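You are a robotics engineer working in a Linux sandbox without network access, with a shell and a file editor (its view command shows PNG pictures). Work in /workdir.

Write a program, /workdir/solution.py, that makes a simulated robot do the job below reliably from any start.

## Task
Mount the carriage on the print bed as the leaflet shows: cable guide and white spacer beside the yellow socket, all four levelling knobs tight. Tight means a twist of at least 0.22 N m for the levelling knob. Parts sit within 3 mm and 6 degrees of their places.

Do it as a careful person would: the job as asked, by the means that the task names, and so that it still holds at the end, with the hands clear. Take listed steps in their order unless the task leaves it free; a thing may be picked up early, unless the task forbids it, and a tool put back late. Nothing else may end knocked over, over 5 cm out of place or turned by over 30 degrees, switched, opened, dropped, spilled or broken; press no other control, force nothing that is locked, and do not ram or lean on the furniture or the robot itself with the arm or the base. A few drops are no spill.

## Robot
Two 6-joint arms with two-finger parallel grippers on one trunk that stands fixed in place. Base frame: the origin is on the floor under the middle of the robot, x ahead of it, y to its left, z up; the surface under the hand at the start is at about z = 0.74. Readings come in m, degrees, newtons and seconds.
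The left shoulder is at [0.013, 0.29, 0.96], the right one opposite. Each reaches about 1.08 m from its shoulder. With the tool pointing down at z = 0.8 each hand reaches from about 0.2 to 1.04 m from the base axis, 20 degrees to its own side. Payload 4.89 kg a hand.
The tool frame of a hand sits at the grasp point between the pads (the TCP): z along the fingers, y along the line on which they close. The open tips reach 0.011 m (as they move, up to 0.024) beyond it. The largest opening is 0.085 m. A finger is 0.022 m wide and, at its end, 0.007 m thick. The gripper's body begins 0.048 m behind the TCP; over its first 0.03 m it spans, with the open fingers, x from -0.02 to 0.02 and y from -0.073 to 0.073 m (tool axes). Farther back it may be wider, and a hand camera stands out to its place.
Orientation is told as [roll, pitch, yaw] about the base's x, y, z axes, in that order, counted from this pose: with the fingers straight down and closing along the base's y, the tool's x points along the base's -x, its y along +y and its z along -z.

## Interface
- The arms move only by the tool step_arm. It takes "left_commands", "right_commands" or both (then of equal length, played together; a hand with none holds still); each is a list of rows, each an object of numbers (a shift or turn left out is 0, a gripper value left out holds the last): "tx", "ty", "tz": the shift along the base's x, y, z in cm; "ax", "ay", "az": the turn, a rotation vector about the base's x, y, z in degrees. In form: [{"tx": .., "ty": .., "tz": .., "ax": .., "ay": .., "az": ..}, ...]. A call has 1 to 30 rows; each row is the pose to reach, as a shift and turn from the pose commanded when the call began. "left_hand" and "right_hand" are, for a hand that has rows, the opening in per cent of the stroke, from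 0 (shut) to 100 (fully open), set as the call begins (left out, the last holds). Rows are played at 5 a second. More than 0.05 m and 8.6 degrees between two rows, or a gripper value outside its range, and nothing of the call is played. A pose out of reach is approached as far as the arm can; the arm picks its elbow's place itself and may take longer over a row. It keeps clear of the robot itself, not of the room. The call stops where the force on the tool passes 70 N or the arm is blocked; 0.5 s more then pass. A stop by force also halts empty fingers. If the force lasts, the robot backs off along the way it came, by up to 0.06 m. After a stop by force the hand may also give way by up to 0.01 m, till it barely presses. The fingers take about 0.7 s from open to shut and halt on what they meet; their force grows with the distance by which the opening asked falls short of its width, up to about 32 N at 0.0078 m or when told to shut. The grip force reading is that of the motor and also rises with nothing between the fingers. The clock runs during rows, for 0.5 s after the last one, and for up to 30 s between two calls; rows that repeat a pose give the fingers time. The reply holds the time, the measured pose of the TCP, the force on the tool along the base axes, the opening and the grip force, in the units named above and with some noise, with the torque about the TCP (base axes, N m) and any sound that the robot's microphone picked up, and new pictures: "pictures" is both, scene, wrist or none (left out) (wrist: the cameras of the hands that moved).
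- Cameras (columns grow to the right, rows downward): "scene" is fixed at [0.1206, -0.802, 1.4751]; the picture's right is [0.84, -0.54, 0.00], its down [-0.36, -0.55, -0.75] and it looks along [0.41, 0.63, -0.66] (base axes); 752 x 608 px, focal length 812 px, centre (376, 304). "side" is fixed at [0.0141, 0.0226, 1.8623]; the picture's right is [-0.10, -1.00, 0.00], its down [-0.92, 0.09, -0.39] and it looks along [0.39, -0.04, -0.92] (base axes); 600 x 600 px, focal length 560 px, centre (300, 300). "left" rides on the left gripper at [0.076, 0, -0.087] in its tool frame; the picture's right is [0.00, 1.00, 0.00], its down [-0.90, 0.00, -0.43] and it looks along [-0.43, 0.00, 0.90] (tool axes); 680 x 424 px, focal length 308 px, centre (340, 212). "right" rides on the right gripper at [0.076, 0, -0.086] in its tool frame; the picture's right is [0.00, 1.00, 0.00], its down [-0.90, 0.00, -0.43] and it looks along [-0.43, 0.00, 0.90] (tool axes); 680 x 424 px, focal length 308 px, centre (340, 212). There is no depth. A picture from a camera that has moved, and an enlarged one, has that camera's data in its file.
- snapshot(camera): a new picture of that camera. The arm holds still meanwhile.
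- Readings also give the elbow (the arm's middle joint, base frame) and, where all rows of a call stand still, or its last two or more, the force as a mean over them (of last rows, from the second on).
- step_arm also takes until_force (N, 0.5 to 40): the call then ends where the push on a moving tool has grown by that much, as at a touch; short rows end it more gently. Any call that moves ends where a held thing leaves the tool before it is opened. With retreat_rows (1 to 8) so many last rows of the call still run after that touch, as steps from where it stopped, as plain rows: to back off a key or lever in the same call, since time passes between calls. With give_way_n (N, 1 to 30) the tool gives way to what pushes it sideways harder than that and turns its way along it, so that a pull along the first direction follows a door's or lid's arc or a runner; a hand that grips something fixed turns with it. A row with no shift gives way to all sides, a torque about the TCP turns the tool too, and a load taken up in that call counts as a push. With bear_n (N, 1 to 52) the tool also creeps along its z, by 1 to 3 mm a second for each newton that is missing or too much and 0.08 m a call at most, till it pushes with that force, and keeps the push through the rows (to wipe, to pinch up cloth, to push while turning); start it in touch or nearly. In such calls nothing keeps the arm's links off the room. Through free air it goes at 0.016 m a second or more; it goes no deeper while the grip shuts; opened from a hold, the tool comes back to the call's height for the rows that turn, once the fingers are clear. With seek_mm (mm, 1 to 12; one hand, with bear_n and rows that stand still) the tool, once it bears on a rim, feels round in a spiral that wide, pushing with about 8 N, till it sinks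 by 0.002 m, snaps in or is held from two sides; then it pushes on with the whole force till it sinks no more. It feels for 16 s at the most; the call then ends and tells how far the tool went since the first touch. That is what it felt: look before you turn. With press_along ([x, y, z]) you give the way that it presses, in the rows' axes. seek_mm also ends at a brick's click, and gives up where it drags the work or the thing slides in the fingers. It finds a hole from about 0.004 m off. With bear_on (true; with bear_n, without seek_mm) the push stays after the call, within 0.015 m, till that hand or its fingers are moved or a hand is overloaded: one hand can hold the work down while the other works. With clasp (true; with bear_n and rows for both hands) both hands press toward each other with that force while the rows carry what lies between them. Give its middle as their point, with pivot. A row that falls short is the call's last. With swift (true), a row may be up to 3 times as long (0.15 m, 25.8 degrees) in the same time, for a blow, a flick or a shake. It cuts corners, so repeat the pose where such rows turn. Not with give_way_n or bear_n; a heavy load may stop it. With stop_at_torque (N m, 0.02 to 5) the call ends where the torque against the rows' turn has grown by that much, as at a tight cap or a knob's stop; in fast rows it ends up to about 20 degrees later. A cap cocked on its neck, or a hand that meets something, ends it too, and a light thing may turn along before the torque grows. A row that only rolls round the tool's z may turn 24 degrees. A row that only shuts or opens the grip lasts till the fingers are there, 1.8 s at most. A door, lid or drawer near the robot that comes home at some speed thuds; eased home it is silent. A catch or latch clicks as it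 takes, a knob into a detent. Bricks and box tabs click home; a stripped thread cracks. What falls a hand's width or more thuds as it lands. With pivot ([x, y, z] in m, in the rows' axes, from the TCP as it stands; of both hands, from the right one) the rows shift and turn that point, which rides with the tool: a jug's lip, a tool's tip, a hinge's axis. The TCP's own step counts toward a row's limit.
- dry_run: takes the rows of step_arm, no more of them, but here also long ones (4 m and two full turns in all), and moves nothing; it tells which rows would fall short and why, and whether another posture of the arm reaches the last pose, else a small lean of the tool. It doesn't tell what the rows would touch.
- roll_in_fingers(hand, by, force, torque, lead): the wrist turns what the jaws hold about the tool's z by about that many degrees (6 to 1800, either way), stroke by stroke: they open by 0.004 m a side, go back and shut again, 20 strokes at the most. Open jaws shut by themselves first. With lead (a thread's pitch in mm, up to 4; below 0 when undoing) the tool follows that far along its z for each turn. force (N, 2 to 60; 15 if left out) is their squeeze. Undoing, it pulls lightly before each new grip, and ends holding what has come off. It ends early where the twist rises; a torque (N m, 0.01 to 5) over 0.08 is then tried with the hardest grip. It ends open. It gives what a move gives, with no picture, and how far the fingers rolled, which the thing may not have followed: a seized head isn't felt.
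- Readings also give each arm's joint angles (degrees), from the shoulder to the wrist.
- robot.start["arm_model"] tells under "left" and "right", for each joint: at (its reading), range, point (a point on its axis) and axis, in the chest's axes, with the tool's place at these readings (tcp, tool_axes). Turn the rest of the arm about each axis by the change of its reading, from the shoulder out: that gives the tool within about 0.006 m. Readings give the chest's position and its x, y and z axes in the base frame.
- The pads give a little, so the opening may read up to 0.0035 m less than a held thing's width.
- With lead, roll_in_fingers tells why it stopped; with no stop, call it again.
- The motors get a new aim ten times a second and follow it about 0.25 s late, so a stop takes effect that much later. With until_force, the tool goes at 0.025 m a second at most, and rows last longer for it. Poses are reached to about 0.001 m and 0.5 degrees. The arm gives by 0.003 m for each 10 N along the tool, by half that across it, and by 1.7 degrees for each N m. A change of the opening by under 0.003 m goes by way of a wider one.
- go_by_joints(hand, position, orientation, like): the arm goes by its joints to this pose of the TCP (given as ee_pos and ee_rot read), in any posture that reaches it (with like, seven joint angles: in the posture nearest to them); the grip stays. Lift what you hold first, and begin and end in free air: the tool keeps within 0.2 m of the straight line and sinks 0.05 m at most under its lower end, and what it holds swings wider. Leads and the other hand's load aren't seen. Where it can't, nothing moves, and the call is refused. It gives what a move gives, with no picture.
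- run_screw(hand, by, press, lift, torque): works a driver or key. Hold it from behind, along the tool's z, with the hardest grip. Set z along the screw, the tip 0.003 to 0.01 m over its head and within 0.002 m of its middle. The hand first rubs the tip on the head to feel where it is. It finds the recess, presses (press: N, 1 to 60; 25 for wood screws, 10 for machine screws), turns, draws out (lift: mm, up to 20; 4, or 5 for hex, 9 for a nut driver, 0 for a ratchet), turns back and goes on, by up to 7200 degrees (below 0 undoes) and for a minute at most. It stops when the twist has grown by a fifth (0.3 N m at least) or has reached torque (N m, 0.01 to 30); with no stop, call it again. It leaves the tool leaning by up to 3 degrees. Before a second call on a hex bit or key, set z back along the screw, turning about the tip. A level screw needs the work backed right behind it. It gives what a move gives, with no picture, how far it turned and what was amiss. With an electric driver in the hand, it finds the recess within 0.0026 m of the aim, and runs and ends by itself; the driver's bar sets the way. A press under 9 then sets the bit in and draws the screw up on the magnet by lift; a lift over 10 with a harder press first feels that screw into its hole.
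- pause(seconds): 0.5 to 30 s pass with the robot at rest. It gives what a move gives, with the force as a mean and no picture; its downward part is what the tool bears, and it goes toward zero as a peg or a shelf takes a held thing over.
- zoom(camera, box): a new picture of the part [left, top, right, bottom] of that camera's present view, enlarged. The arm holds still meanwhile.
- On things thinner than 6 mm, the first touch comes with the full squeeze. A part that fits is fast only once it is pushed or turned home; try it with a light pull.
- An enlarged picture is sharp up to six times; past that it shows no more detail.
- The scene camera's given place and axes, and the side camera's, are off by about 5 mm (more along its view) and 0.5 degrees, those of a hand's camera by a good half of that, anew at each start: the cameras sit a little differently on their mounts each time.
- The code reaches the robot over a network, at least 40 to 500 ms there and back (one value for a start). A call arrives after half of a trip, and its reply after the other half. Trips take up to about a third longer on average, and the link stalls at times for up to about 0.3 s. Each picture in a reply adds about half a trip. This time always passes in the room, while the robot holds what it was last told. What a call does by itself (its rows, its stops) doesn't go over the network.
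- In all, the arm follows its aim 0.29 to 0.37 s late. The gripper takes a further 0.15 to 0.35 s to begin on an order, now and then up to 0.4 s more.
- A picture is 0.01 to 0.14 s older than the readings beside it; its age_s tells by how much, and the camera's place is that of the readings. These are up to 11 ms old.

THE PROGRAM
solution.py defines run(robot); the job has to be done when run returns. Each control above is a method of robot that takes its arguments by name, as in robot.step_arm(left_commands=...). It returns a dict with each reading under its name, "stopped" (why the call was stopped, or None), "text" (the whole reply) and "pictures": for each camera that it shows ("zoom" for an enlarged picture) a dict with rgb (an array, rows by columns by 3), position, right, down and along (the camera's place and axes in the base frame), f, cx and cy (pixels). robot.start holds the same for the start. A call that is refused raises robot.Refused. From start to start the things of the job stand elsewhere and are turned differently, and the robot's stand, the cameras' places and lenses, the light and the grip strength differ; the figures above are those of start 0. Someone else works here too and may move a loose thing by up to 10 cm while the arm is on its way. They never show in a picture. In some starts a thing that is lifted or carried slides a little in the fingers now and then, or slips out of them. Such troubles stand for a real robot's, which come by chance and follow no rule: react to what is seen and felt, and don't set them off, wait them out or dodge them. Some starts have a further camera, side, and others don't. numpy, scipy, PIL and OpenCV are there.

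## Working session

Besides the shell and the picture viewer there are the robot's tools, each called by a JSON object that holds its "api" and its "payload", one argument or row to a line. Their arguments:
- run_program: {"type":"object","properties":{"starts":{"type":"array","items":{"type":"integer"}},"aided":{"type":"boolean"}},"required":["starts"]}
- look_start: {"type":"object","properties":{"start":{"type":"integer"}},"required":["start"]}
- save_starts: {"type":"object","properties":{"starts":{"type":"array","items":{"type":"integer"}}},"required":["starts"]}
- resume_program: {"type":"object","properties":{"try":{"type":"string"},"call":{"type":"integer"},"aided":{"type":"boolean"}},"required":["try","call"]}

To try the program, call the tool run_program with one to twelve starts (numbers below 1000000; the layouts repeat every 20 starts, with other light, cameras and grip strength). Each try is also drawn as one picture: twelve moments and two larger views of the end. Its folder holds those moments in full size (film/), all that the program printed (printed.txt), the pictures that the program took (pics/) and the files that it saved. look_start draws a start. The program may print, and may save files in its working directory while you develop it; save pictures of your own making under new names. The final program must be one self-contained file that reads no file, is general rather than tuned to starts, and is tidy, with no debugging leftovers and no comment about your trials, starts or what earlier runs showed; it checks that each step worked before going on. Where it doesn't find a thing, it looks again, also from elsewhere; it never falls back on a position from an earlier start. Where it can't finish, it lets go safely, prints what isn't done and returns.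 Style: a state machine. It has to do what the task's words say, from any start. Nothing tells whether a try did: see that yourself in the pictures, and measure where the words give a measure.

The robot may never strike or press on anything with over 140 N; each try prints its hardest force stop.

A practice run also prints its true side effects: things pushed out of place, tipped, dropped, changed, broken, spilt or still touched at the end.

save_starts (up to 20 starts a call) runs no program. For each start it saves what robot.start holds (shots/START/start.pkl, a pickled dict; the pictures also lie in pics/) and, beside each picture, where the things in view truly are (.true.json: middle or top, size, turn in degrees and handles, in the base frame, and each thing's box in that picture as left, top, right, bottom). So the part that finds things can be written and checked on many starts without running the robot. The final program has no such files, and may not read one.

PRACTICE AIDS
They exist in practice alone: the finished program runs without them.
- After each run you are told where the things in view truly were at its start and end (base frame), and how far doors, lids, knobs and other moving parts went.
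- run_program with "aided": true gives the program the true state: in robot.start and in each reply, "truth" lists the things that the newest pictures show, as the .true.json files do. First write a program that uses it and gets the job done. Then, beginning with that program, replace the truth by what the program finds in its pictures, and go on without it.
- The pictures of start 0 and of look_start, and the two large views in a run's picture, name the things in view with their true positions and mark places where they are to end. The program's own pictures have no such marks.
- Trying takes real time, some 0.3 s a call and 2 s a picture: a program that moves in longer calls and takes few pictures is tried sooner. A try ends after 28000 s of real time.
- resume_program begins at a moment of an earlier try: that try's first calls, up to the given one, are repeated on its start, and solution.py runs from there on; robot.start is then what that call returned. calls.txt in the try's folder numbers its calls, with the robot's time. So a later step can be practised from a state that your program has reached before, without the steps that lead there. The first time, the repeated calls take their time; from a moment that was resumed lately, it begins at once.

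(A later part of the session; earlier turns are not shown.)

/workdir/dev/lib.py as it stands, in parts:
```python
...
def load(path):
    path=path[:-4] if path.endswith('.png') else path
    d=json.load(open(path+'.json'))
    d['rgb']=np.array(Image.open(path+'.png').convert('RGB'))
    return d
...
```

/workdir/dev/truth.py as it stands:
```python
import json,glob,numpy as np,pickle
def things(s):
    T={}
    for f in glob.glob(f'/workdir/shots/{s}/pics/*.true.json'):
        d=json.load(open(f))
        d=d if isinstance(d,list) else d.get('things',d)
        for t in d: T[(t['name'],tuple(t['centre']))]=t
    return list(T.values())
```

```bash
cd /workdir; cat dev/exp007.py; ls shots/0 shots/0/pics; cat shots/0/pics/000_side.true.json | head -80; ls runs/007_start0/pics | head -80
```

```text
import cv2
import numpy as np
from scipy.ndimage import map_coordinates
from scipy.optimize import least_squares
from scipy.spatial.transform import Rotation

MM = 0.001
UP = np.array([0.0, 0.0, 1.0])
TOOL_DOWN = np.diag([-1.0, 1.0, -1.0])
CAMERA_PLACE = np.array([0.0763, 0.0, -0.087])
CAMERA_AXES = np.array([[0.0, -0.903, -0.430], [1.0, 0.0, 0.0], [0.0, -0.430, 0.903]])
FRAME = np.array([680.0, 424.0])
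FOCAL = 307.9
BED_LINE = 0.10537

def turn(yaw, pitch=0.0, roll=0.0):
    return Rotation.from_euler("xyz", [roll, pitch, yaw], degrees=True).as_matrix()
def wrap(angle, period=360.0):
    return (angle + period / 2) % period - period / 2
def reach(width):
    return float(np.interp(width, [0.017, 0.030, 0.047, 0.065, 0.085], [0.0242, 0.0235, 0.0212, 0.0172, 0.0108]))

class View:
    def __init__(self, picture, mount):
        self.rgb = np.asarray(picture["rgb"], np.float32)
        self.f = picture["f"]
        self.centre = np.array([picture["cx"], picture["cy"]])
        self.told_place = np.asarray(picture["position"], float)
        self.told_axes = np.column_stack([picture[k] for k in ("right", "down", "along")])
        self.remount(mount)
    def remount(self, mount):
        self.place = self.told_place + self.told_axes @ mount[:3]
        self.axes = self.told_axes @ Rotation.from_rotvec(mount[3:], degrees=True).as_matrix()
    def project(self, points):
        q = (points - self.place) @ self.axes
        return q[..., :2] / np.maximum(q[..., 2:], 1e-6) * self.f + self.centre
    def read(self, image, pixels):
        return map_coordinates(image, [pixels[..., 1] - 0.5, pixels[..., 0] - 0.5], order=1, cval=np.nan)

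def bed_outline(pose):
    t = np.linspace(-0.097, 0.097, 60)
    P=[];N=[]
    for k in range(4):
        R=turn(pose[3]+90*k)
        P.append(pose[:3]+BED_LINE*R[:,0]+t[:,None]*R[:,1]); N.append(np.tile(R[:,0],(len(t),1)))
    return np.vstack(P),np.vstack(N)

def trace_line(view, pose, span):
    P,N=bed_outline(pose)
    red=cv2.GaussianBlur(view.rgb[...,0],(0,0),0.7)
    pitch=0.0001; n=int(round(span/pitch))
    s=np.arange(-n-70,n+26)*pitch
    prof=view.read(red,view.project(P[:,None]+s[None,:,None]*N[:,None]))
    bad=np.isnan(prof); prof=np.nan_to_num(prof)
    win=np.lib.stride_tricks.sliding_window_view(prof,96,axis=1)
    flank=np.maximum(win[...,:50].max(-1),win[...,90:93].min(-1))
    sc=win[...,70]-flank
    sc[np.lib.stride_tricks.sliding_window_view(bad,96,axis=1).any(-1)]=-1
    j=sc.argmax(1); k=np.arange(len(P))
    ok=(sc[k,j]>np.maximum(10,0.4*flank[k,j]))&(j>1)&(j<2*n-1)
    core=win[k,j,55:86]
    w=np.clip(core-(0.5*core.max(1)+0.5*flank[k,j])[:,None],0,None)
    off=s[j+70]+(w@np.arange(-15,16))*pitch/np.maximum(w.sum(1),1e-6)
    return np.flatnonzero(ok),view.project(P+N*off[:,None])[ok]
def line_res(view,pose,obs):
    P,N=bed_outline(pose); i,u=obs
    a=view.project(P[i]); d=view.project(P[i]+0.001*np.cross(UP,N[i]))-a; d/=np.linalg.norm(d,axis=1,keepdims=True)
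    return ((u-a)[:,0]*d[:,1]-(u-a)[:,1]*d[:,0])*FOCAL/view.f
def fit_bed(view,pose,spans=(0.008,0.003,0.0015),free=(0,1,3)):
    pose=np.array(pose,float); free=list(free)
    for sp in spans:
        obs=trace_line(view,pose,sp)
        def f(y):
            pose[free]=y
            return line_res(view,pose,obs)
        pose[free]=least_squares(f,pose[free],loss='soft_l1' if sp>0.004 else 'cauchy',f_scale=0.4,x_scale=np.array([MM,MM,MM,0.5])[free]).x
    return pose,len(obs[0]),np.median(abs(f(pose[free])))
def calibrate(views,pose):
    obs=[]
    for v in views:
        p,_,_=fit_bed(v,pose,(0.015,0.006,0.004),(0,1,2,3)); obs.append(trace_line(v,p,0.003))
    x=np.r_[pose,np.zeros(6)]
    def res(x):
        for v in views: v.remount(x[4:])
        return np.concatenate([line_res(v,x[:4],o) for v,o in zip(views,obs)])
    for k in range(2):
        x=least_squares(res,x,loss=('soft_l1','cauchy')[k],f_scale=(1.0,0.3)[k],x_scale=[MM]*3+[0.3]+[MM]*3+[0.3]*3).x
        r=res(x); obs=[trace_line(v,x[:4],0.002) for v in views]
    print('calib',x[:3]*1e3,x[3],x[4:7]*1e3,x[7:],np.median(abs(r)),[len(o[0]) for o in obs])
    return x[:4],x[4:]

class Hand:
    def __init__(self, robot, side):
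        self.robot, self.side = robot, side
        self.mount = np.zeros(6)
        self.yaw = 0.0
        self.note(robot.start)
    def note(self, reply):
        self.reply = reply
        self.place = np.array(reply[self.side + "_ee_pos"])
        self.roll, self.pitch, yaw = reply[self.side + "_ee_rot"]
        self.yaw += wrap(yaw - self.yaw)
        self.width = reply[self.side + "_width"]
        odd=[l for l in reply['text'].split('\n') if not l.startswith(('left_','right_','chest','time','left joints','right joints'))]
        if odd: print('   >>',odd)
        return reply
    @property
    def axes(self): return turn(self.yaw, self.pitch, self.roll) @ TOOL_DOWN
    def brief(self):
        r=self.reply;s=self.side
        return r['time'],r[s+'_ee_pos'],r[s+'_ee_rot'],r[s+'_ft_force'],r[s+'_ft_torque'],r[s+'_width'],r[s+'_grasp_force']
    def rows(self, rows, opening=None, **options):
        options[self.side + "_commands"] = [dict(zip(("tx", "ty", "tz", "ax", "ay", "az"), map(float, np.r_[100 * np.asarray(s), t]))) for s, t in rows]
        if opening is not None:
            options[self.side + "_hand"] = float(np.clip(opening / 0.0855 * 100, 0, 100))
        return self.note(self.robot.step_arm(**options))
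    def go(self, place, yaw=None, pitch=0.0, step=0.04, rest=1, **options):
        yaw = self.yaw if yaw is None else yaw
        if abs(yaw - self.yaw) > 165:
            self.go((self.place + place) / 2, (yaw + self.yaw) / 2, pitch, step, 0)
        shift = np.asarray(place) - self.place
        a0 = np.array([self.yaw, self.pitch, self.roll]); da = np.array([yaw, pitch, 0.0]) - a0
        n = int(min(30 - rest, max(1, np.ceil(np.linalg.norm(shift) / step), np.ceil(np.linalg.norm(da) / 8.0))))
        back = turn(*a0).T
        rows = [(shift * k / n, Rotation.from_matrix(turn(*(a0 + da * k / n)) @ back).as_rotvec(degrees=True)) for k in list(range(1, n + 1)) + [n] * rest]
        self.rows(rows, **options)
        self.yaw += 360*round((yaw-self.yaw)/360)
        return self.reply
    def shift(self, shift, dyaw=0.0, step=0.04, rest=1, **options):
        n = int(min(30 - rest, max(1, np.ceil(np.linalg.norm(shift) / step), np.ceil(abs(dyaw)/8))))
        return self.rows([(np.asarray(shift) * k / n, UP * dyaw * k / n) for k in list(range(1, n + 1)) + [n] * rest], **options)
    def grip(self, opening): return self.rows([(np.zeros(3), np.zeros(3))], opening)
    def look(self, points=None):
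        if points is None:
            return View(self.robot.snapshot(camera=self.side)["pictures"][self.side], self.mount)
        q = ((np.asarray(points) - self.place) @ self.axes - CAMERA_PLACE) @ CAMERA_AXES
        u = q[:, :2] / np.maximum(q[:, 2:], 0.01) * FOCAL + FRAME / 2
        lo = np.clip(u.min(0) - 12, 0, FRAME - 40); hi = np.clip(u.max(0) + 12, lo + 40, FRAME)
        return View(self.robot.zoom(camera=self.side, box=[int(v) for v in (*lo, *hi)])["pictures"]["zoom"], self.mount)
def box(c,r,h=0.0): return np.array([[c[0]+a*r,c[1]+b*r,c[2]+z] for a in(-1,1) for b in(-1,1) for z in (0,h)])
def T(r,name): return [t for t in r['truth'] if t['name']==name]
def calib_run(h,bed,sgn):
    views=[]
    for yaw,pitch,dx,dy,z in ((0,22,0.07,-0.10,0.95),(80,10,0.09,0.03,0.93),(90,0,-0.07,-0.06,0.84),(0,-18,-0.06,0.08,0.95),(0,0,0.06,0.07,0.84),(-80,10,0.08,-0.03,0.93),(-90,0,0.04,-0.08,0.84)):
        h.go([bed[0]+dx,bed[1]+dy*sgn,z],yaw*sgn,pitch,rest=2)
        views.append(h.look(bed_outline(bed)[0]))
    bed,h.mount=calibrate(views,bed)
    return bed
np.set_printoptions(precision=4,suppress=True,linewidth=200)
def run(robot):
    L=Hand(robot,'left'); R=Hand(robot,'right'); st=robot.start
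    t=T(st,'heated print bed')[0]; bed=np.array([*t['centre'][:2],0.748,t['yaw']])
    L.go([0.36,bed[1]+0.42,1.15])
    bed=calib_run(R,bed,1)
    R.go([bed[0],bed[1],0.85],0,rest=2)
    for k in range(16):
        R.shift([0.0003*(0 if k<3 else 1 if k<10 else -1),0,0],rest=0); print(R.brief()[1:3],R.reply['right_joint angles'])
    for k in range(8):
        R.shift([0,0,-0.002],rest=0); print(R.brief()[1:3],R.reply['right_joint angles'])
    def stud(k): return bed[:3]+turn(bed[3])@np.array([(-0.08,0.08,0),(0.08,0.08,0),(0.08,-0.08,0),(-0.08,-0.08,0)][k])
    def pick(h,c,foot,yaw,w,tip):
        h.go([c[0],c[1],0.88],yaw,opening=w+0.012,rest=2); h.look(box([c[0],c[1],foot],0.05))
        h.go([c[0],c[1],0.80],yaw,rest=2); h.look(box([c[0],c[1],foot],0.025,0.018))
        h.go([c[0],c[1],foot+tip+reach(w)],yaw,step=0.005,until_force=5); print('down',h.brief())
        h.grip(0); print('shut',h.brief())
        p=h.place.copy()
        h.shift([0,0,0.06]); print('up',h.brief())
        return p
    def put(h,hole,top,yaw,seat,w,r=0.02):
        nonlocal bed
        # hole: the hole's foot relative to the TCP in tool axes
        A=turn(yaw)@TOOL_DOWN
        aim=top+[0,0,0.012]-A@hole
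        h.go(aim+[0,0,0.02],yaw); h.go(aim,yaw,rest=2); print('over',aim,h.brief())
        v=h.look(); p,n,e=fit_bed(v,bed); print('bed',(p-bed)*[1e3,1e3,1,1],n,e)
        v=h.look(box(top+[0,0,0.012],r,0.018)); print('cam tcp',v.told_place-v.told_axes@np.linalg.inv(CAMERA_AXES)@CAMERA_PLACE)
        h.go(aim,yaw,rest=2); print('again',h.brief())
        h.go(aim-[0,0,0.010],yaw); print('near',(h.place+A@hole-top)*1e3)
        h.shift([0,0,seat-top[2]-0.002-0.002],step=0.003,until_force=6); print('in',h.brief(),'foot',(h.place+A@hole)[2]-seat)
    # guide
    t=T(st,'cable guide')[0]; c=np.array(t['centre']); foot=t['foot_top_z'][0]; G=turn(t['yaw'])
    hole=np.array([c[0],c[1],foot])+G@[0,-0.0115,0]
    p=pick(R,hole+G@[0,0.024,0],foot,wrap(t['yaw']+90),0.024,0.007)
    put(R,R.axes.T@(hole-p),stud(0)+[0,0,0.0352],wrap(bed[3]+90),bed[2],0.024,0.035)
    R.grip(0.029); print('open',R.brief()); R.shift([0,0,0.05],step=0.02); R.look(box(stud(0),0.04))
    parts=T(st,'short spacer')+T(st,'tall spacer')
    for k,t in enumerate(parts):
        c=np.array(t['centre']); c[2]=foot=t['foot_top_z'][0]
        p=pick(R,c,foot,0,0.016,0.004)
        put(R,R.axes.T@(c-p),stud(k)+[0,0,0.0352],wrap(bed[3]+90),bed[2]+(0.003 if k==0 else 0),0.016)
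        R.grip(0.024); print('open',R.brief()); R.shift([0,0,0.05],step=0.02); R.look(box(stud(k),0.03))
    R.go([bed[0],bed[1],0.95],0); v=R.look(); p,n,e=fit_bed(v,bed); print('bed',(p-bed)*[1e3,1e3,1,1],n,e)
    R.go([0.35,bed[1]-0.45,1.05])
    L.go([bed[0],bed[1]+0.15,1.0])
    bed=calib_run(L,bed,-1)
    t=T(st,'bed carriage')[0]; c=np.array(t['centre']); c[2]=foot=t['foot_top_z'][0]
    p=pick(L,c,foot,wrap(t['yaw']+90),0.02,0.007); L.look(); L.go([bed[0]-0.05,bed[1],0.86],wrap(bed[3]+90)); L.look()
    put(L,L.axes.T@(c-p),bed[:3]+[0,0,0.0352],wrap(bed[3]+90),bed[2]+0.018,0.018,0.09)
    L.look()
    L.grip(0.03); print('open',L.brief()); L.shift([0,0,0.10],step=0.02); L.look()
    L.go([0.36,bed[1]+0.42,1.15],0)
    R.go([bed[0],bed[1],0.95],0); v=R.look(); p,n,e=fit_bed(v,bed); print('bed',(p-bed)*[1e3,1e3,1,1],n,e); bed=p
    t=T(st,'levelling knob')[3]; c=np.array(t['centre']); c[2]=foot=t['foot_top_z'][0]
    p=pick(R,c,foot,0,0.04,0.003)
    put(R,R.axes.T@(c-p),stud(2)+[0,0,0.0352],0,bed[2]+0.022,0.04,0.03)
    R.look(box(stud(2)+[0,0,0.02],0.03,0.02))
shots/0:
pics
start.pkl

shots/0/pics:
000_left.json
000_left.png
000_left.true.json
000_right.json
000_right.png
000_right.true.json
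000_scene.json
000_scene.png
000_scene.true.json
000_side.json
000_side.png
000_side.true.json
{"time_s": 0.0, "things": [{"name": "heated print bed", "centre": [0.417, 0.076, 0.761], "size": [0.22, 0.22, 0.043], "yaw": -89.0, "tilt": 0, "foot_top_z": [0.74, 0.783], "box": [203, 279, 315, 388]}, {"name": "cable guide", "centre": [0.487, -0.343, 0.751], "size": [0.024, 0.045, 0.015], "yaw": -97.0, "tilt": 0, "foot_top_z": [0.744, 0.759], "box": [440, 272, 453, 294]}, {"name": "short spacer", "centre": [0.436, -0.369, 0.751], "size": [0.016, 0.016, 0.015], "yaw": -72.0, "tilt": 0, "foot_top_z": [0.744, 0.759], "box": [459, 298, 468, 308]}, {"name": "tall spacer", "centre": [0.535, -0.167, 0.753], "size": [0.016, 0.016, 0.018], "yaw": -80.0, "tilt": 0, "foot_top_z": [0.744, 0.762], "box": [360, 265, 368, 275]}, {"name": "tall spacer", "centre": [0.483, -0.278, 0.753], "size": [0.016, 0.016, 0.018], "yaw": -42.0, "tilt": 0, "foot_top_z": [0.744, 0.762], "box": [413, 282, 422, 292]}, {"name": "tall spacer", "centre": [0.364, -0.367, 0.753], "size": [0.016, 0.016, 0.018], "yaw": 87.0, "tilt": 0, "foot_top_z": [0.744, 0.762], "box": [465, 330, 475, 339]}, {"name": "bed carriage", "centre": [0.439, 0.365, 0.755], "size": [0.186, 0.186, 0.022], "yaw": -93.0, "tilt": 0, "foot_top_z": [0.744, 0.766], "box": [78, 292, 166, 376]}, {"name": "levelling knob", "centre": [0.389, -0.159, 0.751], "size": [0.04, 0.04, 0.015], "yaw": -21.0, "tilt": 0, "foot_top_z": [0.744, 0.759], "box": [360, 323, 379, 342]}, {"name": "levelling knob", "centre": [0.341, -0.219, 0.751], "size": [0.04, 0.04, 0.015], "yaw": -60.0, "tilt": 0, "foot_top_z": [0.744, 0.759], "box": [392, 342, 412, 362]}, {"name": "levelling knob", "centre": [0.465, -0.188, 0.751], "size": [0.04, 0.04, 0.015], "yaw": 70.0, "tilt":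 0, "foot_top_z": [0.744, 0.759], "box": [368, 288, 387, 307]}, {"name": "levelling knob", "centre": [0.429, -0.261, 0.751], "size": [0.04, 0.04, 0.015], "yaw": -97.0, "tilt": 0, "foot_top_z": [0.744, 0.759], "box": [404, 301, 424, 320]}, {"name": "print bed leaflet", "centre": [0.69, -0.039, 0.873], "size": [0.42, 0.193, 0.265], "yaw": -94.0, "tilt": 0, "foot_top_z": [0.74, 1.005], "box": [195, 117, 407, 255]}, {"name": "print bed fittings tray", "centre": [0.424, -0.265, 0.746], "size": [0.25, 0.25, 0.012], "yaw": -97.0, "tilt": 0, "foot_top_z": [0.74, 0.752], "box": [356, 259, 481, 372]}, {"name": "print bed parts tray", "centre": [0.439, 0.365, 0.746], "size": [0.25, 0.25, 0.012], "yaw": -93.0, "tilt": 0, "foot_top_z": [0.74, 0.752], "box": [61, 277, 181, 391]}]}000_left.json
000_left.png
000_right.json
000_right.png
000_scene.json
000_scene.png
000_side.json
000_side.png
004_zoom.json
004_zoom.png
006_zoom.json
006_zoom.png
009_zoom.json
009_zoom.png
011_zoom.json
011_zoom.png
014_zoom.json
014_zoom.png
016_zoom.json
016_zoom.png
019_zoom.json
019_zoom.png
051_zoom.json
051_zoom.png
053_zoom.json
053_zoom.png
061_right.json
061_right.png
062_zoom.json
062_zoom.png
069_zoom.json
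069_zoom.png
072_zoom.json
072_zoom.png
074_zoom.json
074_zoom.png
082_right.json
082_right.png
083_zoom.json
083_zoom.png
090_zoom.json
090_zoom.png
093_zoom.json
093_zoom.png
095_zoom.json
095_zoom.png
102_right.json
102_right.png
103_zoom.json
103_zoom.png
110_zoom.json
110_zoom.png
113_zoom.json
113_zoom.png
115_zoom.json
115_zoom.png
122_right.json
122_right.png
123_zoom.json
123_zoom.png
130_zoom.json
130_zoom.png
132_zoom.json
132_zoom.png
135_zoom.json
135_zoom.png
142_right.json
142_right.png
143_zoom.json
143_zoom.png
149_zoom.json
149_zoom.png
152_right.json
152_right.png
156_zoom.json
156_zoom.png
159_zoom.json
159_zoom.png
161_zoom.json
161_zoom.png
```

View /workdir/start0/pics/000_scene.png

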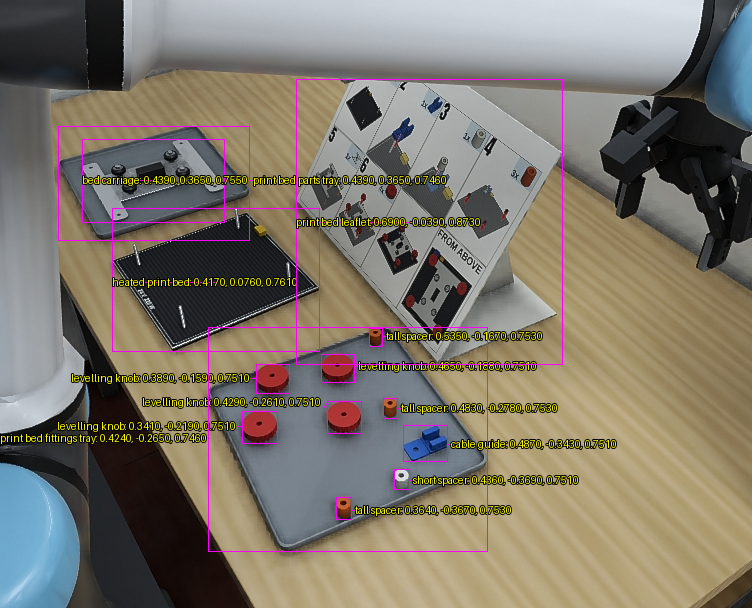

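View /workdir/start0/pics/000_right.png

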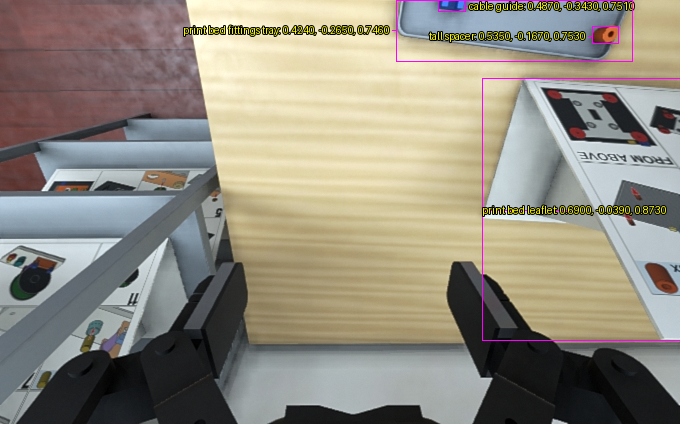

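```bash
cd /workdir/dev; cat > lay.py <<'E'
from lib import *
for s in range(20):
    T=things(s); S=pickle.load(open(f'/workdir/shots/{s}/start.pkl','rb'))
    g=lambda n:[t for t in T if n in t['name']]
    f=lambda t:'(%d,%d,%d)'%(t['centre'][0]*1e3,t['centre'][1]*1e3,t['yaw'])
    print(s,'bed',*map(f,g('heated')),'leaf',*map(f,g('leaflet')),'car',*map(f,g('carriage')),'ptray',*map(f,g('parts tray')),'ftray',*map(f,g('fittings')),'gd',*map(f,g('guide')),'L',np.round(np.array(S['left_ee_pos'])*1e3),'R',np.round(np.array(S['right_ee_pos'])*1e3),list(S['pictures']))
    P=np.array([t['centre'] for t in T if any(k in t['name'] for k in('spacer','knob','guide'))])*1e3
    print('     parts',len(P),P.min(0),P.max(0), [ (t['name'],t['tilt']) for t in T if t['tilt']>2], 'other',[t['name'] for t in T if not any(k in t['name'] for k in('spacer','knob','guide','tray','leaflet','heated','carriage'))])
E
python lay.py
```

```text
0 bed (417,76,-89) leaf (690,-39,-94) car (439,365,-93) ptray (439,365,-93) ftray (424,-265,-97) gd (487,-343,-97) L [ 623.   74. 1017.] R [ 645. -464. 1060.] ['scene', 'right', 'left', 'side']
     parts 9 [ 341. -369.  751.] [ 535. -159.  753.] [] other []
1 bed (412,50,14) leaf (720,41,-87) car (428,378,-99) ptray (428,378,-99) ftray (421,-237,-90) gd (351,-446,-77) L [ 554.   88. 1026.] R [ 534. -321. 1050.] ['scene', 'right', 'left', 'side']
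     parts 9 [ 351. -446.  747.] [ 572. -146.  753.] [('tall spacer', 90)] other []
2 bed (635,73,-95) leaf car (653,379,-94) ptray (653,379,-94) ftray (648,-214,-88) gd (709,-294,-133) L [ 543.  139. 1009.] R [ 543. -356.  993.] ['scene', 'right', 'left', 'side']
     parts 9 [ 548. -348.  747.] [796. -95. 753.] [] other []
3 bed (397,171,-96) leaf (693,68,-87) car (419,481,-99) ptray (419,481,-99) ftray (421,-137,-90) gd (512,-187,-99) L [ 569.  300. 1002.] R [ 537. -162. 1082.] ['scene', 'right', 'left', 'side']
     parts 9 [ 299. -331.  747.] [555. -35. 753.] [] other []
4 bed (411,-60,-89) leaf (660,55,-88) car (342,250,-94) ptray ftray (371,-337,-90) gd (441,-526,-84) L [ 468.  -78. 1061.] R [ 421. -632. 1042.] ['scene', 'right', 'left', 'side']
     parts 9 [ 235. -532.  747.] [ 508. -225.  751.] [] other []
5 bed (634,14,-80) leaf (891,4,-89) car (630,313,-93) ptray (630,313,-93) ftray (613,-311,-90) gd (685,-382,-90) L [ 648.  168. 1005.] R [ 639. -460. 1026.] ['scene', 'right', 'left', 'side']
     parts 9 [ 512. -404.  749.] [ 698. -146.  753.] [] other []
6 bed (650,42,-75) leaf car (664,390,-157) ptray (674,381,-78) ftray (671,-237,-90) gd (757,-343,-79) L [ 528.  190. 1007.] R [ 550. -387.  978.] ['scene', 'right', 'left', 'side']
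     parts 9 [ 533. -372.  747.] [ 782. -139.  753.] [] other []
7 bed (398,83,-1) leaf (725,116,-90) car (430,428,-93) ptray (430,428,-93) ftray (421,-187,-90) gd (650,-317,53) L [ 532.  176. 1029.] R [ 521. -206. 1085.] ['scene', 'right', 'left', 'side']
     parts 9 [ 319. -317.  747.] [652. -96. 753.] [] other []
8 bed (389,133,-88) leaf (719,227,-85) car (394,453,-86) ptray (394,453,-86) ftray (421,-137,-90) gd (521,-216,29) L [644. 216. 977.] R [ 644. -321. 1058.] ['scene', 'right', 'left', 'side']
     parts 9 [ 323. -295.  747.] [622. -54. 753.] [] other []
9 bed (394,135,-95) leaf (707,262,-76) car (389,412,-91) ptray (389,412,-91) ftray (421,-137,-90) gd (517,-240,85) L [ 616.  190. 1006.] R [ 594. -267. 1007.] ['scene', 'right', 'left', 'side']
     parts 9 [ 321. -313.  747.] [574. -62. 753.] [] other []
10 bed (392,66,92) leaf (635,102,-91) car (367,382,-78) ptray (367,382,-78) ftray (352,-216,-89) gd (567,-387,41) L [ 523.  201. 1049.] R [ 571. -356. 1064.] ['scene', 'right', 'left', 'side']
     parts 9 [ 249. -424.  747.] [ 567. -141.  753.] [] other []
11 bed (654,67,-95) leaf (968,57,-80) car (633,341,-90) ptray (633,341,-90) ftray (671,-237,-90) gd (743,-307,-90) L [ 627.  133. 1062.] R [ 624. -356. 1004.] ['scene', 'right', 'left', 'side']
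     parts 9 [ 601. -372.  747.] [810. -94. 753.] [] other []
12 bed (610,81,-84) leaf (907,73,-96) car (639,359,-95) ptray (639,359,-95) ftray (621,-187,-90) gd (704,-280,141) L [ 624.  156. 1072.] R [ 569. -318. 1046.] ['scene', 'right', 'left', 'side']
     parts 9 [ 543. -389.  747.] [ 771. -112.  753.] [('tall spacer', 90)] other []
13 bed (348,19,-87) leaf (681,7,-100) car (362,340,-106) ptray ftray (371,-237,-90) gd (506,-419,-105) L [ 552.   98. 1076.] R [ 455. -386. 1041.] ['scene', 'right', 'left', 'side']
     parts 9 [ 218. -419.  747.] [ 523. -143.  753.] [] other []
14 bed (400,-3,12) leaf (727,-37,-98) car (415,293,-100) ptray (415,293,-100) ftray (421,-287,-90) gd (493,-357,-90) L [ 554.   85. 1040.] R [ 491. -389.  980.] ['scene', 'right', 'left', 'side']
     parts 9 [ 351. -425.  747.] [ 573. -189.  753.] [] other []
15 bed (382,100,82) leaf (666,26,-103) car (363,421,-95) ptray (363,421,-95) ftray (371,-187,-90) gd (552,-336,45) L [ 547.  122. 1021.] R [ 543. -311. 1083.] ['scene', 'right', 'left', 'side']
     parts 9 [ 271. -390.  747.] [552. -87. 753.] [] other []
16 bed (648,92,-88) leaf (912,119,-98) car (589,368,-85) ptray (589,368,-85) ftray (590,-176,-85) gd (592,-395,-72) L [ 558.  258. 1046.] R [ 705. -365.  980.] ['scene', 'right', 'left', 'side']
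     parts 9 [ 504. -395.  747.] [663. -62. 753.] [] other []
17 bed (439,58,17) leaf (715,113,-96) car (416,343,-94) ptray (416,343,-94) ftray (423,-240,-90) gd (506,-297,-133) L [ 538.  158. 1070.] R [ 513. -355. 1025.] ['scene', 'right', 'left', 'side']
     parts 9 [ 285. -360.  749.] [ 529. -134.  753.] [] other []
18 bed (369,4,-106) leaf (638,-66,-87) car (355,308,-77) ptray ftray (377,-310,-84) gd (476,-391,-166) L [ 560.   29. 1036.] R [ 505. -421.  975.] ['scene', 'right', 'left', 'side']
     parts 9 [ 300. -412.  751.] [ 476. -189.  753.] [] other []
19 bed (362,28,-91) leaf (659,97,-96) car (390,308,-86) ptray (390,308,-86) ftray (368,-266,-91) gd (434,-408,97) L [ 555.   79. 1035.] R [ 476. -472.  992.] ['scene', 'right', 'left', 'side']
     parts 9 [ 279. -426.  747.] [ 477. -189.  753.] [] other []
```

```bash
cd /workdir; ls runs/010_start0 runs/009_start0; grep -h ">>" runs/*/printed.txt | sed 's/[0-9.]\+/N/g' | sort | uniq -c | sort -rn | cut -c1-400 | head -20; python - <<'E'
import pickle
S=pickle.load(open('shots/0/start.pkl','rb'))
print(S.keys()); import pprint; pprint.pprint(S['arm_model']['right'],width=200,compact=True); print(S['arm_model'].keys())
E
tail -30 runs/010_start0/printed.txt | cut -c1-260; tail -12 runs/010_start0/calls.txt | cut -c1-250
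```

```text
runs/009_start0:
calls.txt
film
film.png
pics
printed.txt
solution.py

runs/010_start0:
calls.txt
film
film.png
pics
printed.txt
solution.py
     33    >> ["stopped in row N (right hand): the force on the tool changed by as much as was asked; the commanded pose now lies on the row's line, as far along as the tool got"]
      4    >> ['fingers rolled: N', 'strokes: N']
      3    >> ["stopped in row N (left hand): the force on the tool changed by as much as was asked; the commanded pose now lies on the row's line, as far along as the tool got"]
      3    >> ["right hand out of reach, approached as far as the arm can: row N (row N: the arm would meet the robot's body; short by N m and N degrees)"]
      2    >> ['N times; it has an f, cx and cy of its own']
      1    >> ['the right tool went since the first touch: [N, -N, -N]', 'stopped in row N (right hand): it sank and bears again, or is held from two sides; the commanded pose is now the measured one']
      1    >> ['the right tool went since the first touch: [-N, N, -N]', 'stopped in row N (right hand): it sank and bears again, or is held from two sides; the commanded pose is now the measured one']
      1    >> ['the right tool went since the first touch: [-N, -N, -N]', 'stopped in row N (right hand): it sank and bears again, or is held from two sides; the commanded pose is now the measured one']
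      1    >> ['stopped in row N (right hand): the torque grew by the amount asked; the commanded pose is now the measured one']
      1    >> ['fingers rolled: N', 'strokes: N', 'stopped: the twist at the wrist rose to the torque asked for']
dict_keys(['stopped', 'text', 'time', 'left_ee_pos', 'left_ee_rot', 'left_ft_force', 'left_ft_torque', 'left_width', 'left_grasp_force', 'left_joint angles', 'left_elbow', 'right_ee_pos', 'right_ee_rot', 'right_ft_force', 'right_ft_torque', 'right_width', 'right_grasp_force', 'right_joint angles', 'right_elbow', 'chest position', 'chest axes', 'pictures', 'arm_model'])
{'at': [-17.57, 11.7, 0.0, 89.14, 100.87, 89.97, -17.54],
 'axis': [[0.0, 0.0, 1.0], [0.3019, 0.9534, 0.0], [0.0, 0.0, 0.0], [0.3019, 0.9534, 0.0], [-0.3019, -0.9534, 0.0], [-0.9534, 0.3019, -0.0004], [0.0006, 0.0003, -1.0]],
 'point': [[0.06, -0.42, 0.0], [0.1017, -0.2884, 0.0], [0.1017, -0.2884, 0.0], [0.1443, -0.4393, 0.4162], [0.5113, -0.5556, 0.3424], [0.5497, -0.4345, 0.3424], [0.6451, -0.4646, 0.2425]],
 'range': [[-170.0, 170.0], [-95.0, 112.0], [0.0, 0.0], [2.0, 164.0], [-66.0, 273.0], [-170.0, 170.0], [-175.0, 175.0]],
 'slides': [False, False, False, False, False, False, False],
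 'tcp': [0.6451, -0.4646, 0.1004],
 'tool_axes': [[-1.0, 0.0005, -0.0006], [0.0005, 1.0, 0.0003], [0.0006, 0.0003, -1.0]]}
dict_keys(['left', 'right'])
2 (333.9, [0.3373, -0.0052, 0.7931], [-0.2, 0.2, 83.2], [-2.2, 1.1, 2.2], [-0.12, -0.33, 0.19], 0.0386, 31.3)
3 (335.4, [0.3371, -0.0052, 0.7933], [-0.1, 0.2, 77.6], [-4.0, 1.2, 1.1], [-0.09, -0.36, 0.25], 0.0386, 31.4)
    truth [[0.417, 0.076, 0.761, -90.0, 0], [0.337, -0.005, 0.776, -147.0, 0]]
4 (337.1, [0.3371, -0.0052, 0.7932], [0.0, 0.2, 71.3], [-2.4, 3.8, 0.7], [0.11, 0.44, 0.17], 0.0389, 30.8)
5 (338.6, [0.3371, -0.0053, 0.7931], [0.0, 0.1, 65.6], [-2.2, 1.1, 0.2], [0.22, 0.69, 0.1], 0.0389, 30.6)
6 (340.1, [0.337, -0.0052, 0.7931], [-0.1, 0.2, 59.4], [-2.4, 1.0, 0.9], [-0.19, 0.06, 0.37], 0.0389, 31.2)
7 (341.7, [0.3373, -0.0054, 0.7929], [-0.1, 0.2, 53.5], [-4.5, -1.7, -0.2], [-0.36, -0.19, 0.3], 0.0389, 30.9)
    truth [[0.417, 0.075, 0.761, -90.0, 0], [0.337, -0.005, 0.776, -171.0, 0]]
8 (343.4, [0.3377, -0.0056, 0.7928], [0.1, 0.2, 47.7], [-1.3, 2.0, -0.5], [-0.17, -0.25, 0.57], 0.0389, 31.1)
9 (344.9, [0.3374, -0.0052, 0.7926], [-0.3, 0.2, 41.7], [-0.9, 0.3, 0.5], [0.62, 0.27, 0.35], 0.0389, 31.1)
10 (346.4, [0.3376, -0.0053, 0.7925], [-0.2, 0.3, 36.0], [0.2, 0.8, -0.2], [-0.23, 0.11, 0.4], 0.0389, 31.5)
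11 (347.9, [0.3375, -0.0052, 0.7923], [-0.1, 0.2, 30.0], [0.6, 1.1, -0.1], [-0.5, -0.11, 0.56], 0.0389, 31.2)
    truth [[0.418, 0.075, 0.761, -90.0, 0], [0.338, -0.005, 0.776, 167.0, 0]]
12 (349.6, [0.3376, -0.0053, 0.7923], [-0.1, 0.2, 24.0], [-5.2, -1.7, 4.4], [-0.57, 0.03, 0.58], 0.0389, 30.8)
13 (351.1, [0.3372, -0.0046, 0.7921], [-0.2, 0.2, 18.2], [-3.6, -1.1, 0.1], [0.7, 0.12, 0.5], 0.0394, 31.5)
14 (352.6, [0.3377, -0.005, 0.792], [-0.3, -0.1, 12.2], [-3.3, -0.4, -0.2], [0.15, 0.18, 0.4], 0.0394, 31.9)
15 (354.1, [0.3377, -0.0047, 0.7919], [-0.1, 0.0, 6.1], [-0.8, 3.1, -0.7], [-0.11, 0.01, 0.52], 0.0396, 31.5)
    truth [[0.418, 0.075, 0.762, -91.0, 0], [0.337, -0.005, 0.776, 152.0, 0]]
16 (355.8, [0.3378, -0.0049, 0.7919], [-0.2, 0.1, -0.1], [1.4, 2.2, -0.6], [0.03, 0.08, 0.36], 0.0399, 32.0)
17 (357.3, [0.3375, -0.0045, 0.792], [-0.1, 0.2, -6.5], [0.9, 1.6, -0.9], [0.07, -0.05, 0.37], 0.0394, 31.2)
18 (358.9, [0.3376, -0.0048, 0.792], [-0.4, 0.2, -12.3], [-1.5, -3.6, 2.7], [0.21, 0.1, 0.18], 0.039, 31.0)
19 (360.4, [0.3375, -0.0051, 0.792], [-0.2, 0.3, -17.6], [-1.5, 1.8, 0.5], [0.29, -0.29, 0.64], 0.039, 31.6)
    truth [[0.416, 0.074, 0.761, -91.0, 0], [0.334, -0.004, 0.776, 150.0, 0]]
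20 (362.0, [0.337, -0.0049, 0.7919], [-0.1, 0.4, -23.8], [-2.3, -0.1, -0.2], [-0.02, 0.17, 0.61], 0.039, 31.5)
21 (363.5, [0.3371, -0.005, 0.7919], [-0.2, 0.0, -29.7], [-2.4, 0.6, -0.5], [0.28, -0.14, 0.47], 0.0395, 31.4)
22 (365.2, [0.3373, -0.0053, 0.7918], [-0.2, 0.0, -36.2], [-4.5, -1.6, -0.3], [0.22, -0.23, 0.34], 0.0399, 31.2)
23 (366.7, [0.3366, -0.005, 0.7918], [-0.2, 0.0, -42.3], [-2.2, -1.7, -0.3], [0.0, -0.01, 0.41], 0.0395, 31.5)
    truth [[0.415, 0.076, 0.762, -94.0, 0], [0.33, 0.001, 0.776, 142.0, 0]]
24 (368.4, [0.3369, -0.0053, 0.7919], [-0.4, -0.1, -48.5], [-6.7, -6.5, 7.1], [-0.12, 0.22, 0.39], 0.0394, 31.1)
25 (369.9, [0.3372, -0.0046, 0.7919], [-0.4, 0.0, -54.2], [-3.3, -1.6, -1.0], [-0.07, 0.04, 0.28], 0.0379, 30.4)
229 355.8 s step_arm
230 357.3 s step_arm
231 358.9 s step_arm
232 360.4 s step_arm
233 360.4 s snapshot
234 362.0 s step_arm
235 363.5 s step_arm
236 365.2 s step_arm
237 366.7 s step_arm
238 366.8 s snapshot
239 368.4 s step_arm
240 369.9 s step_arm
```

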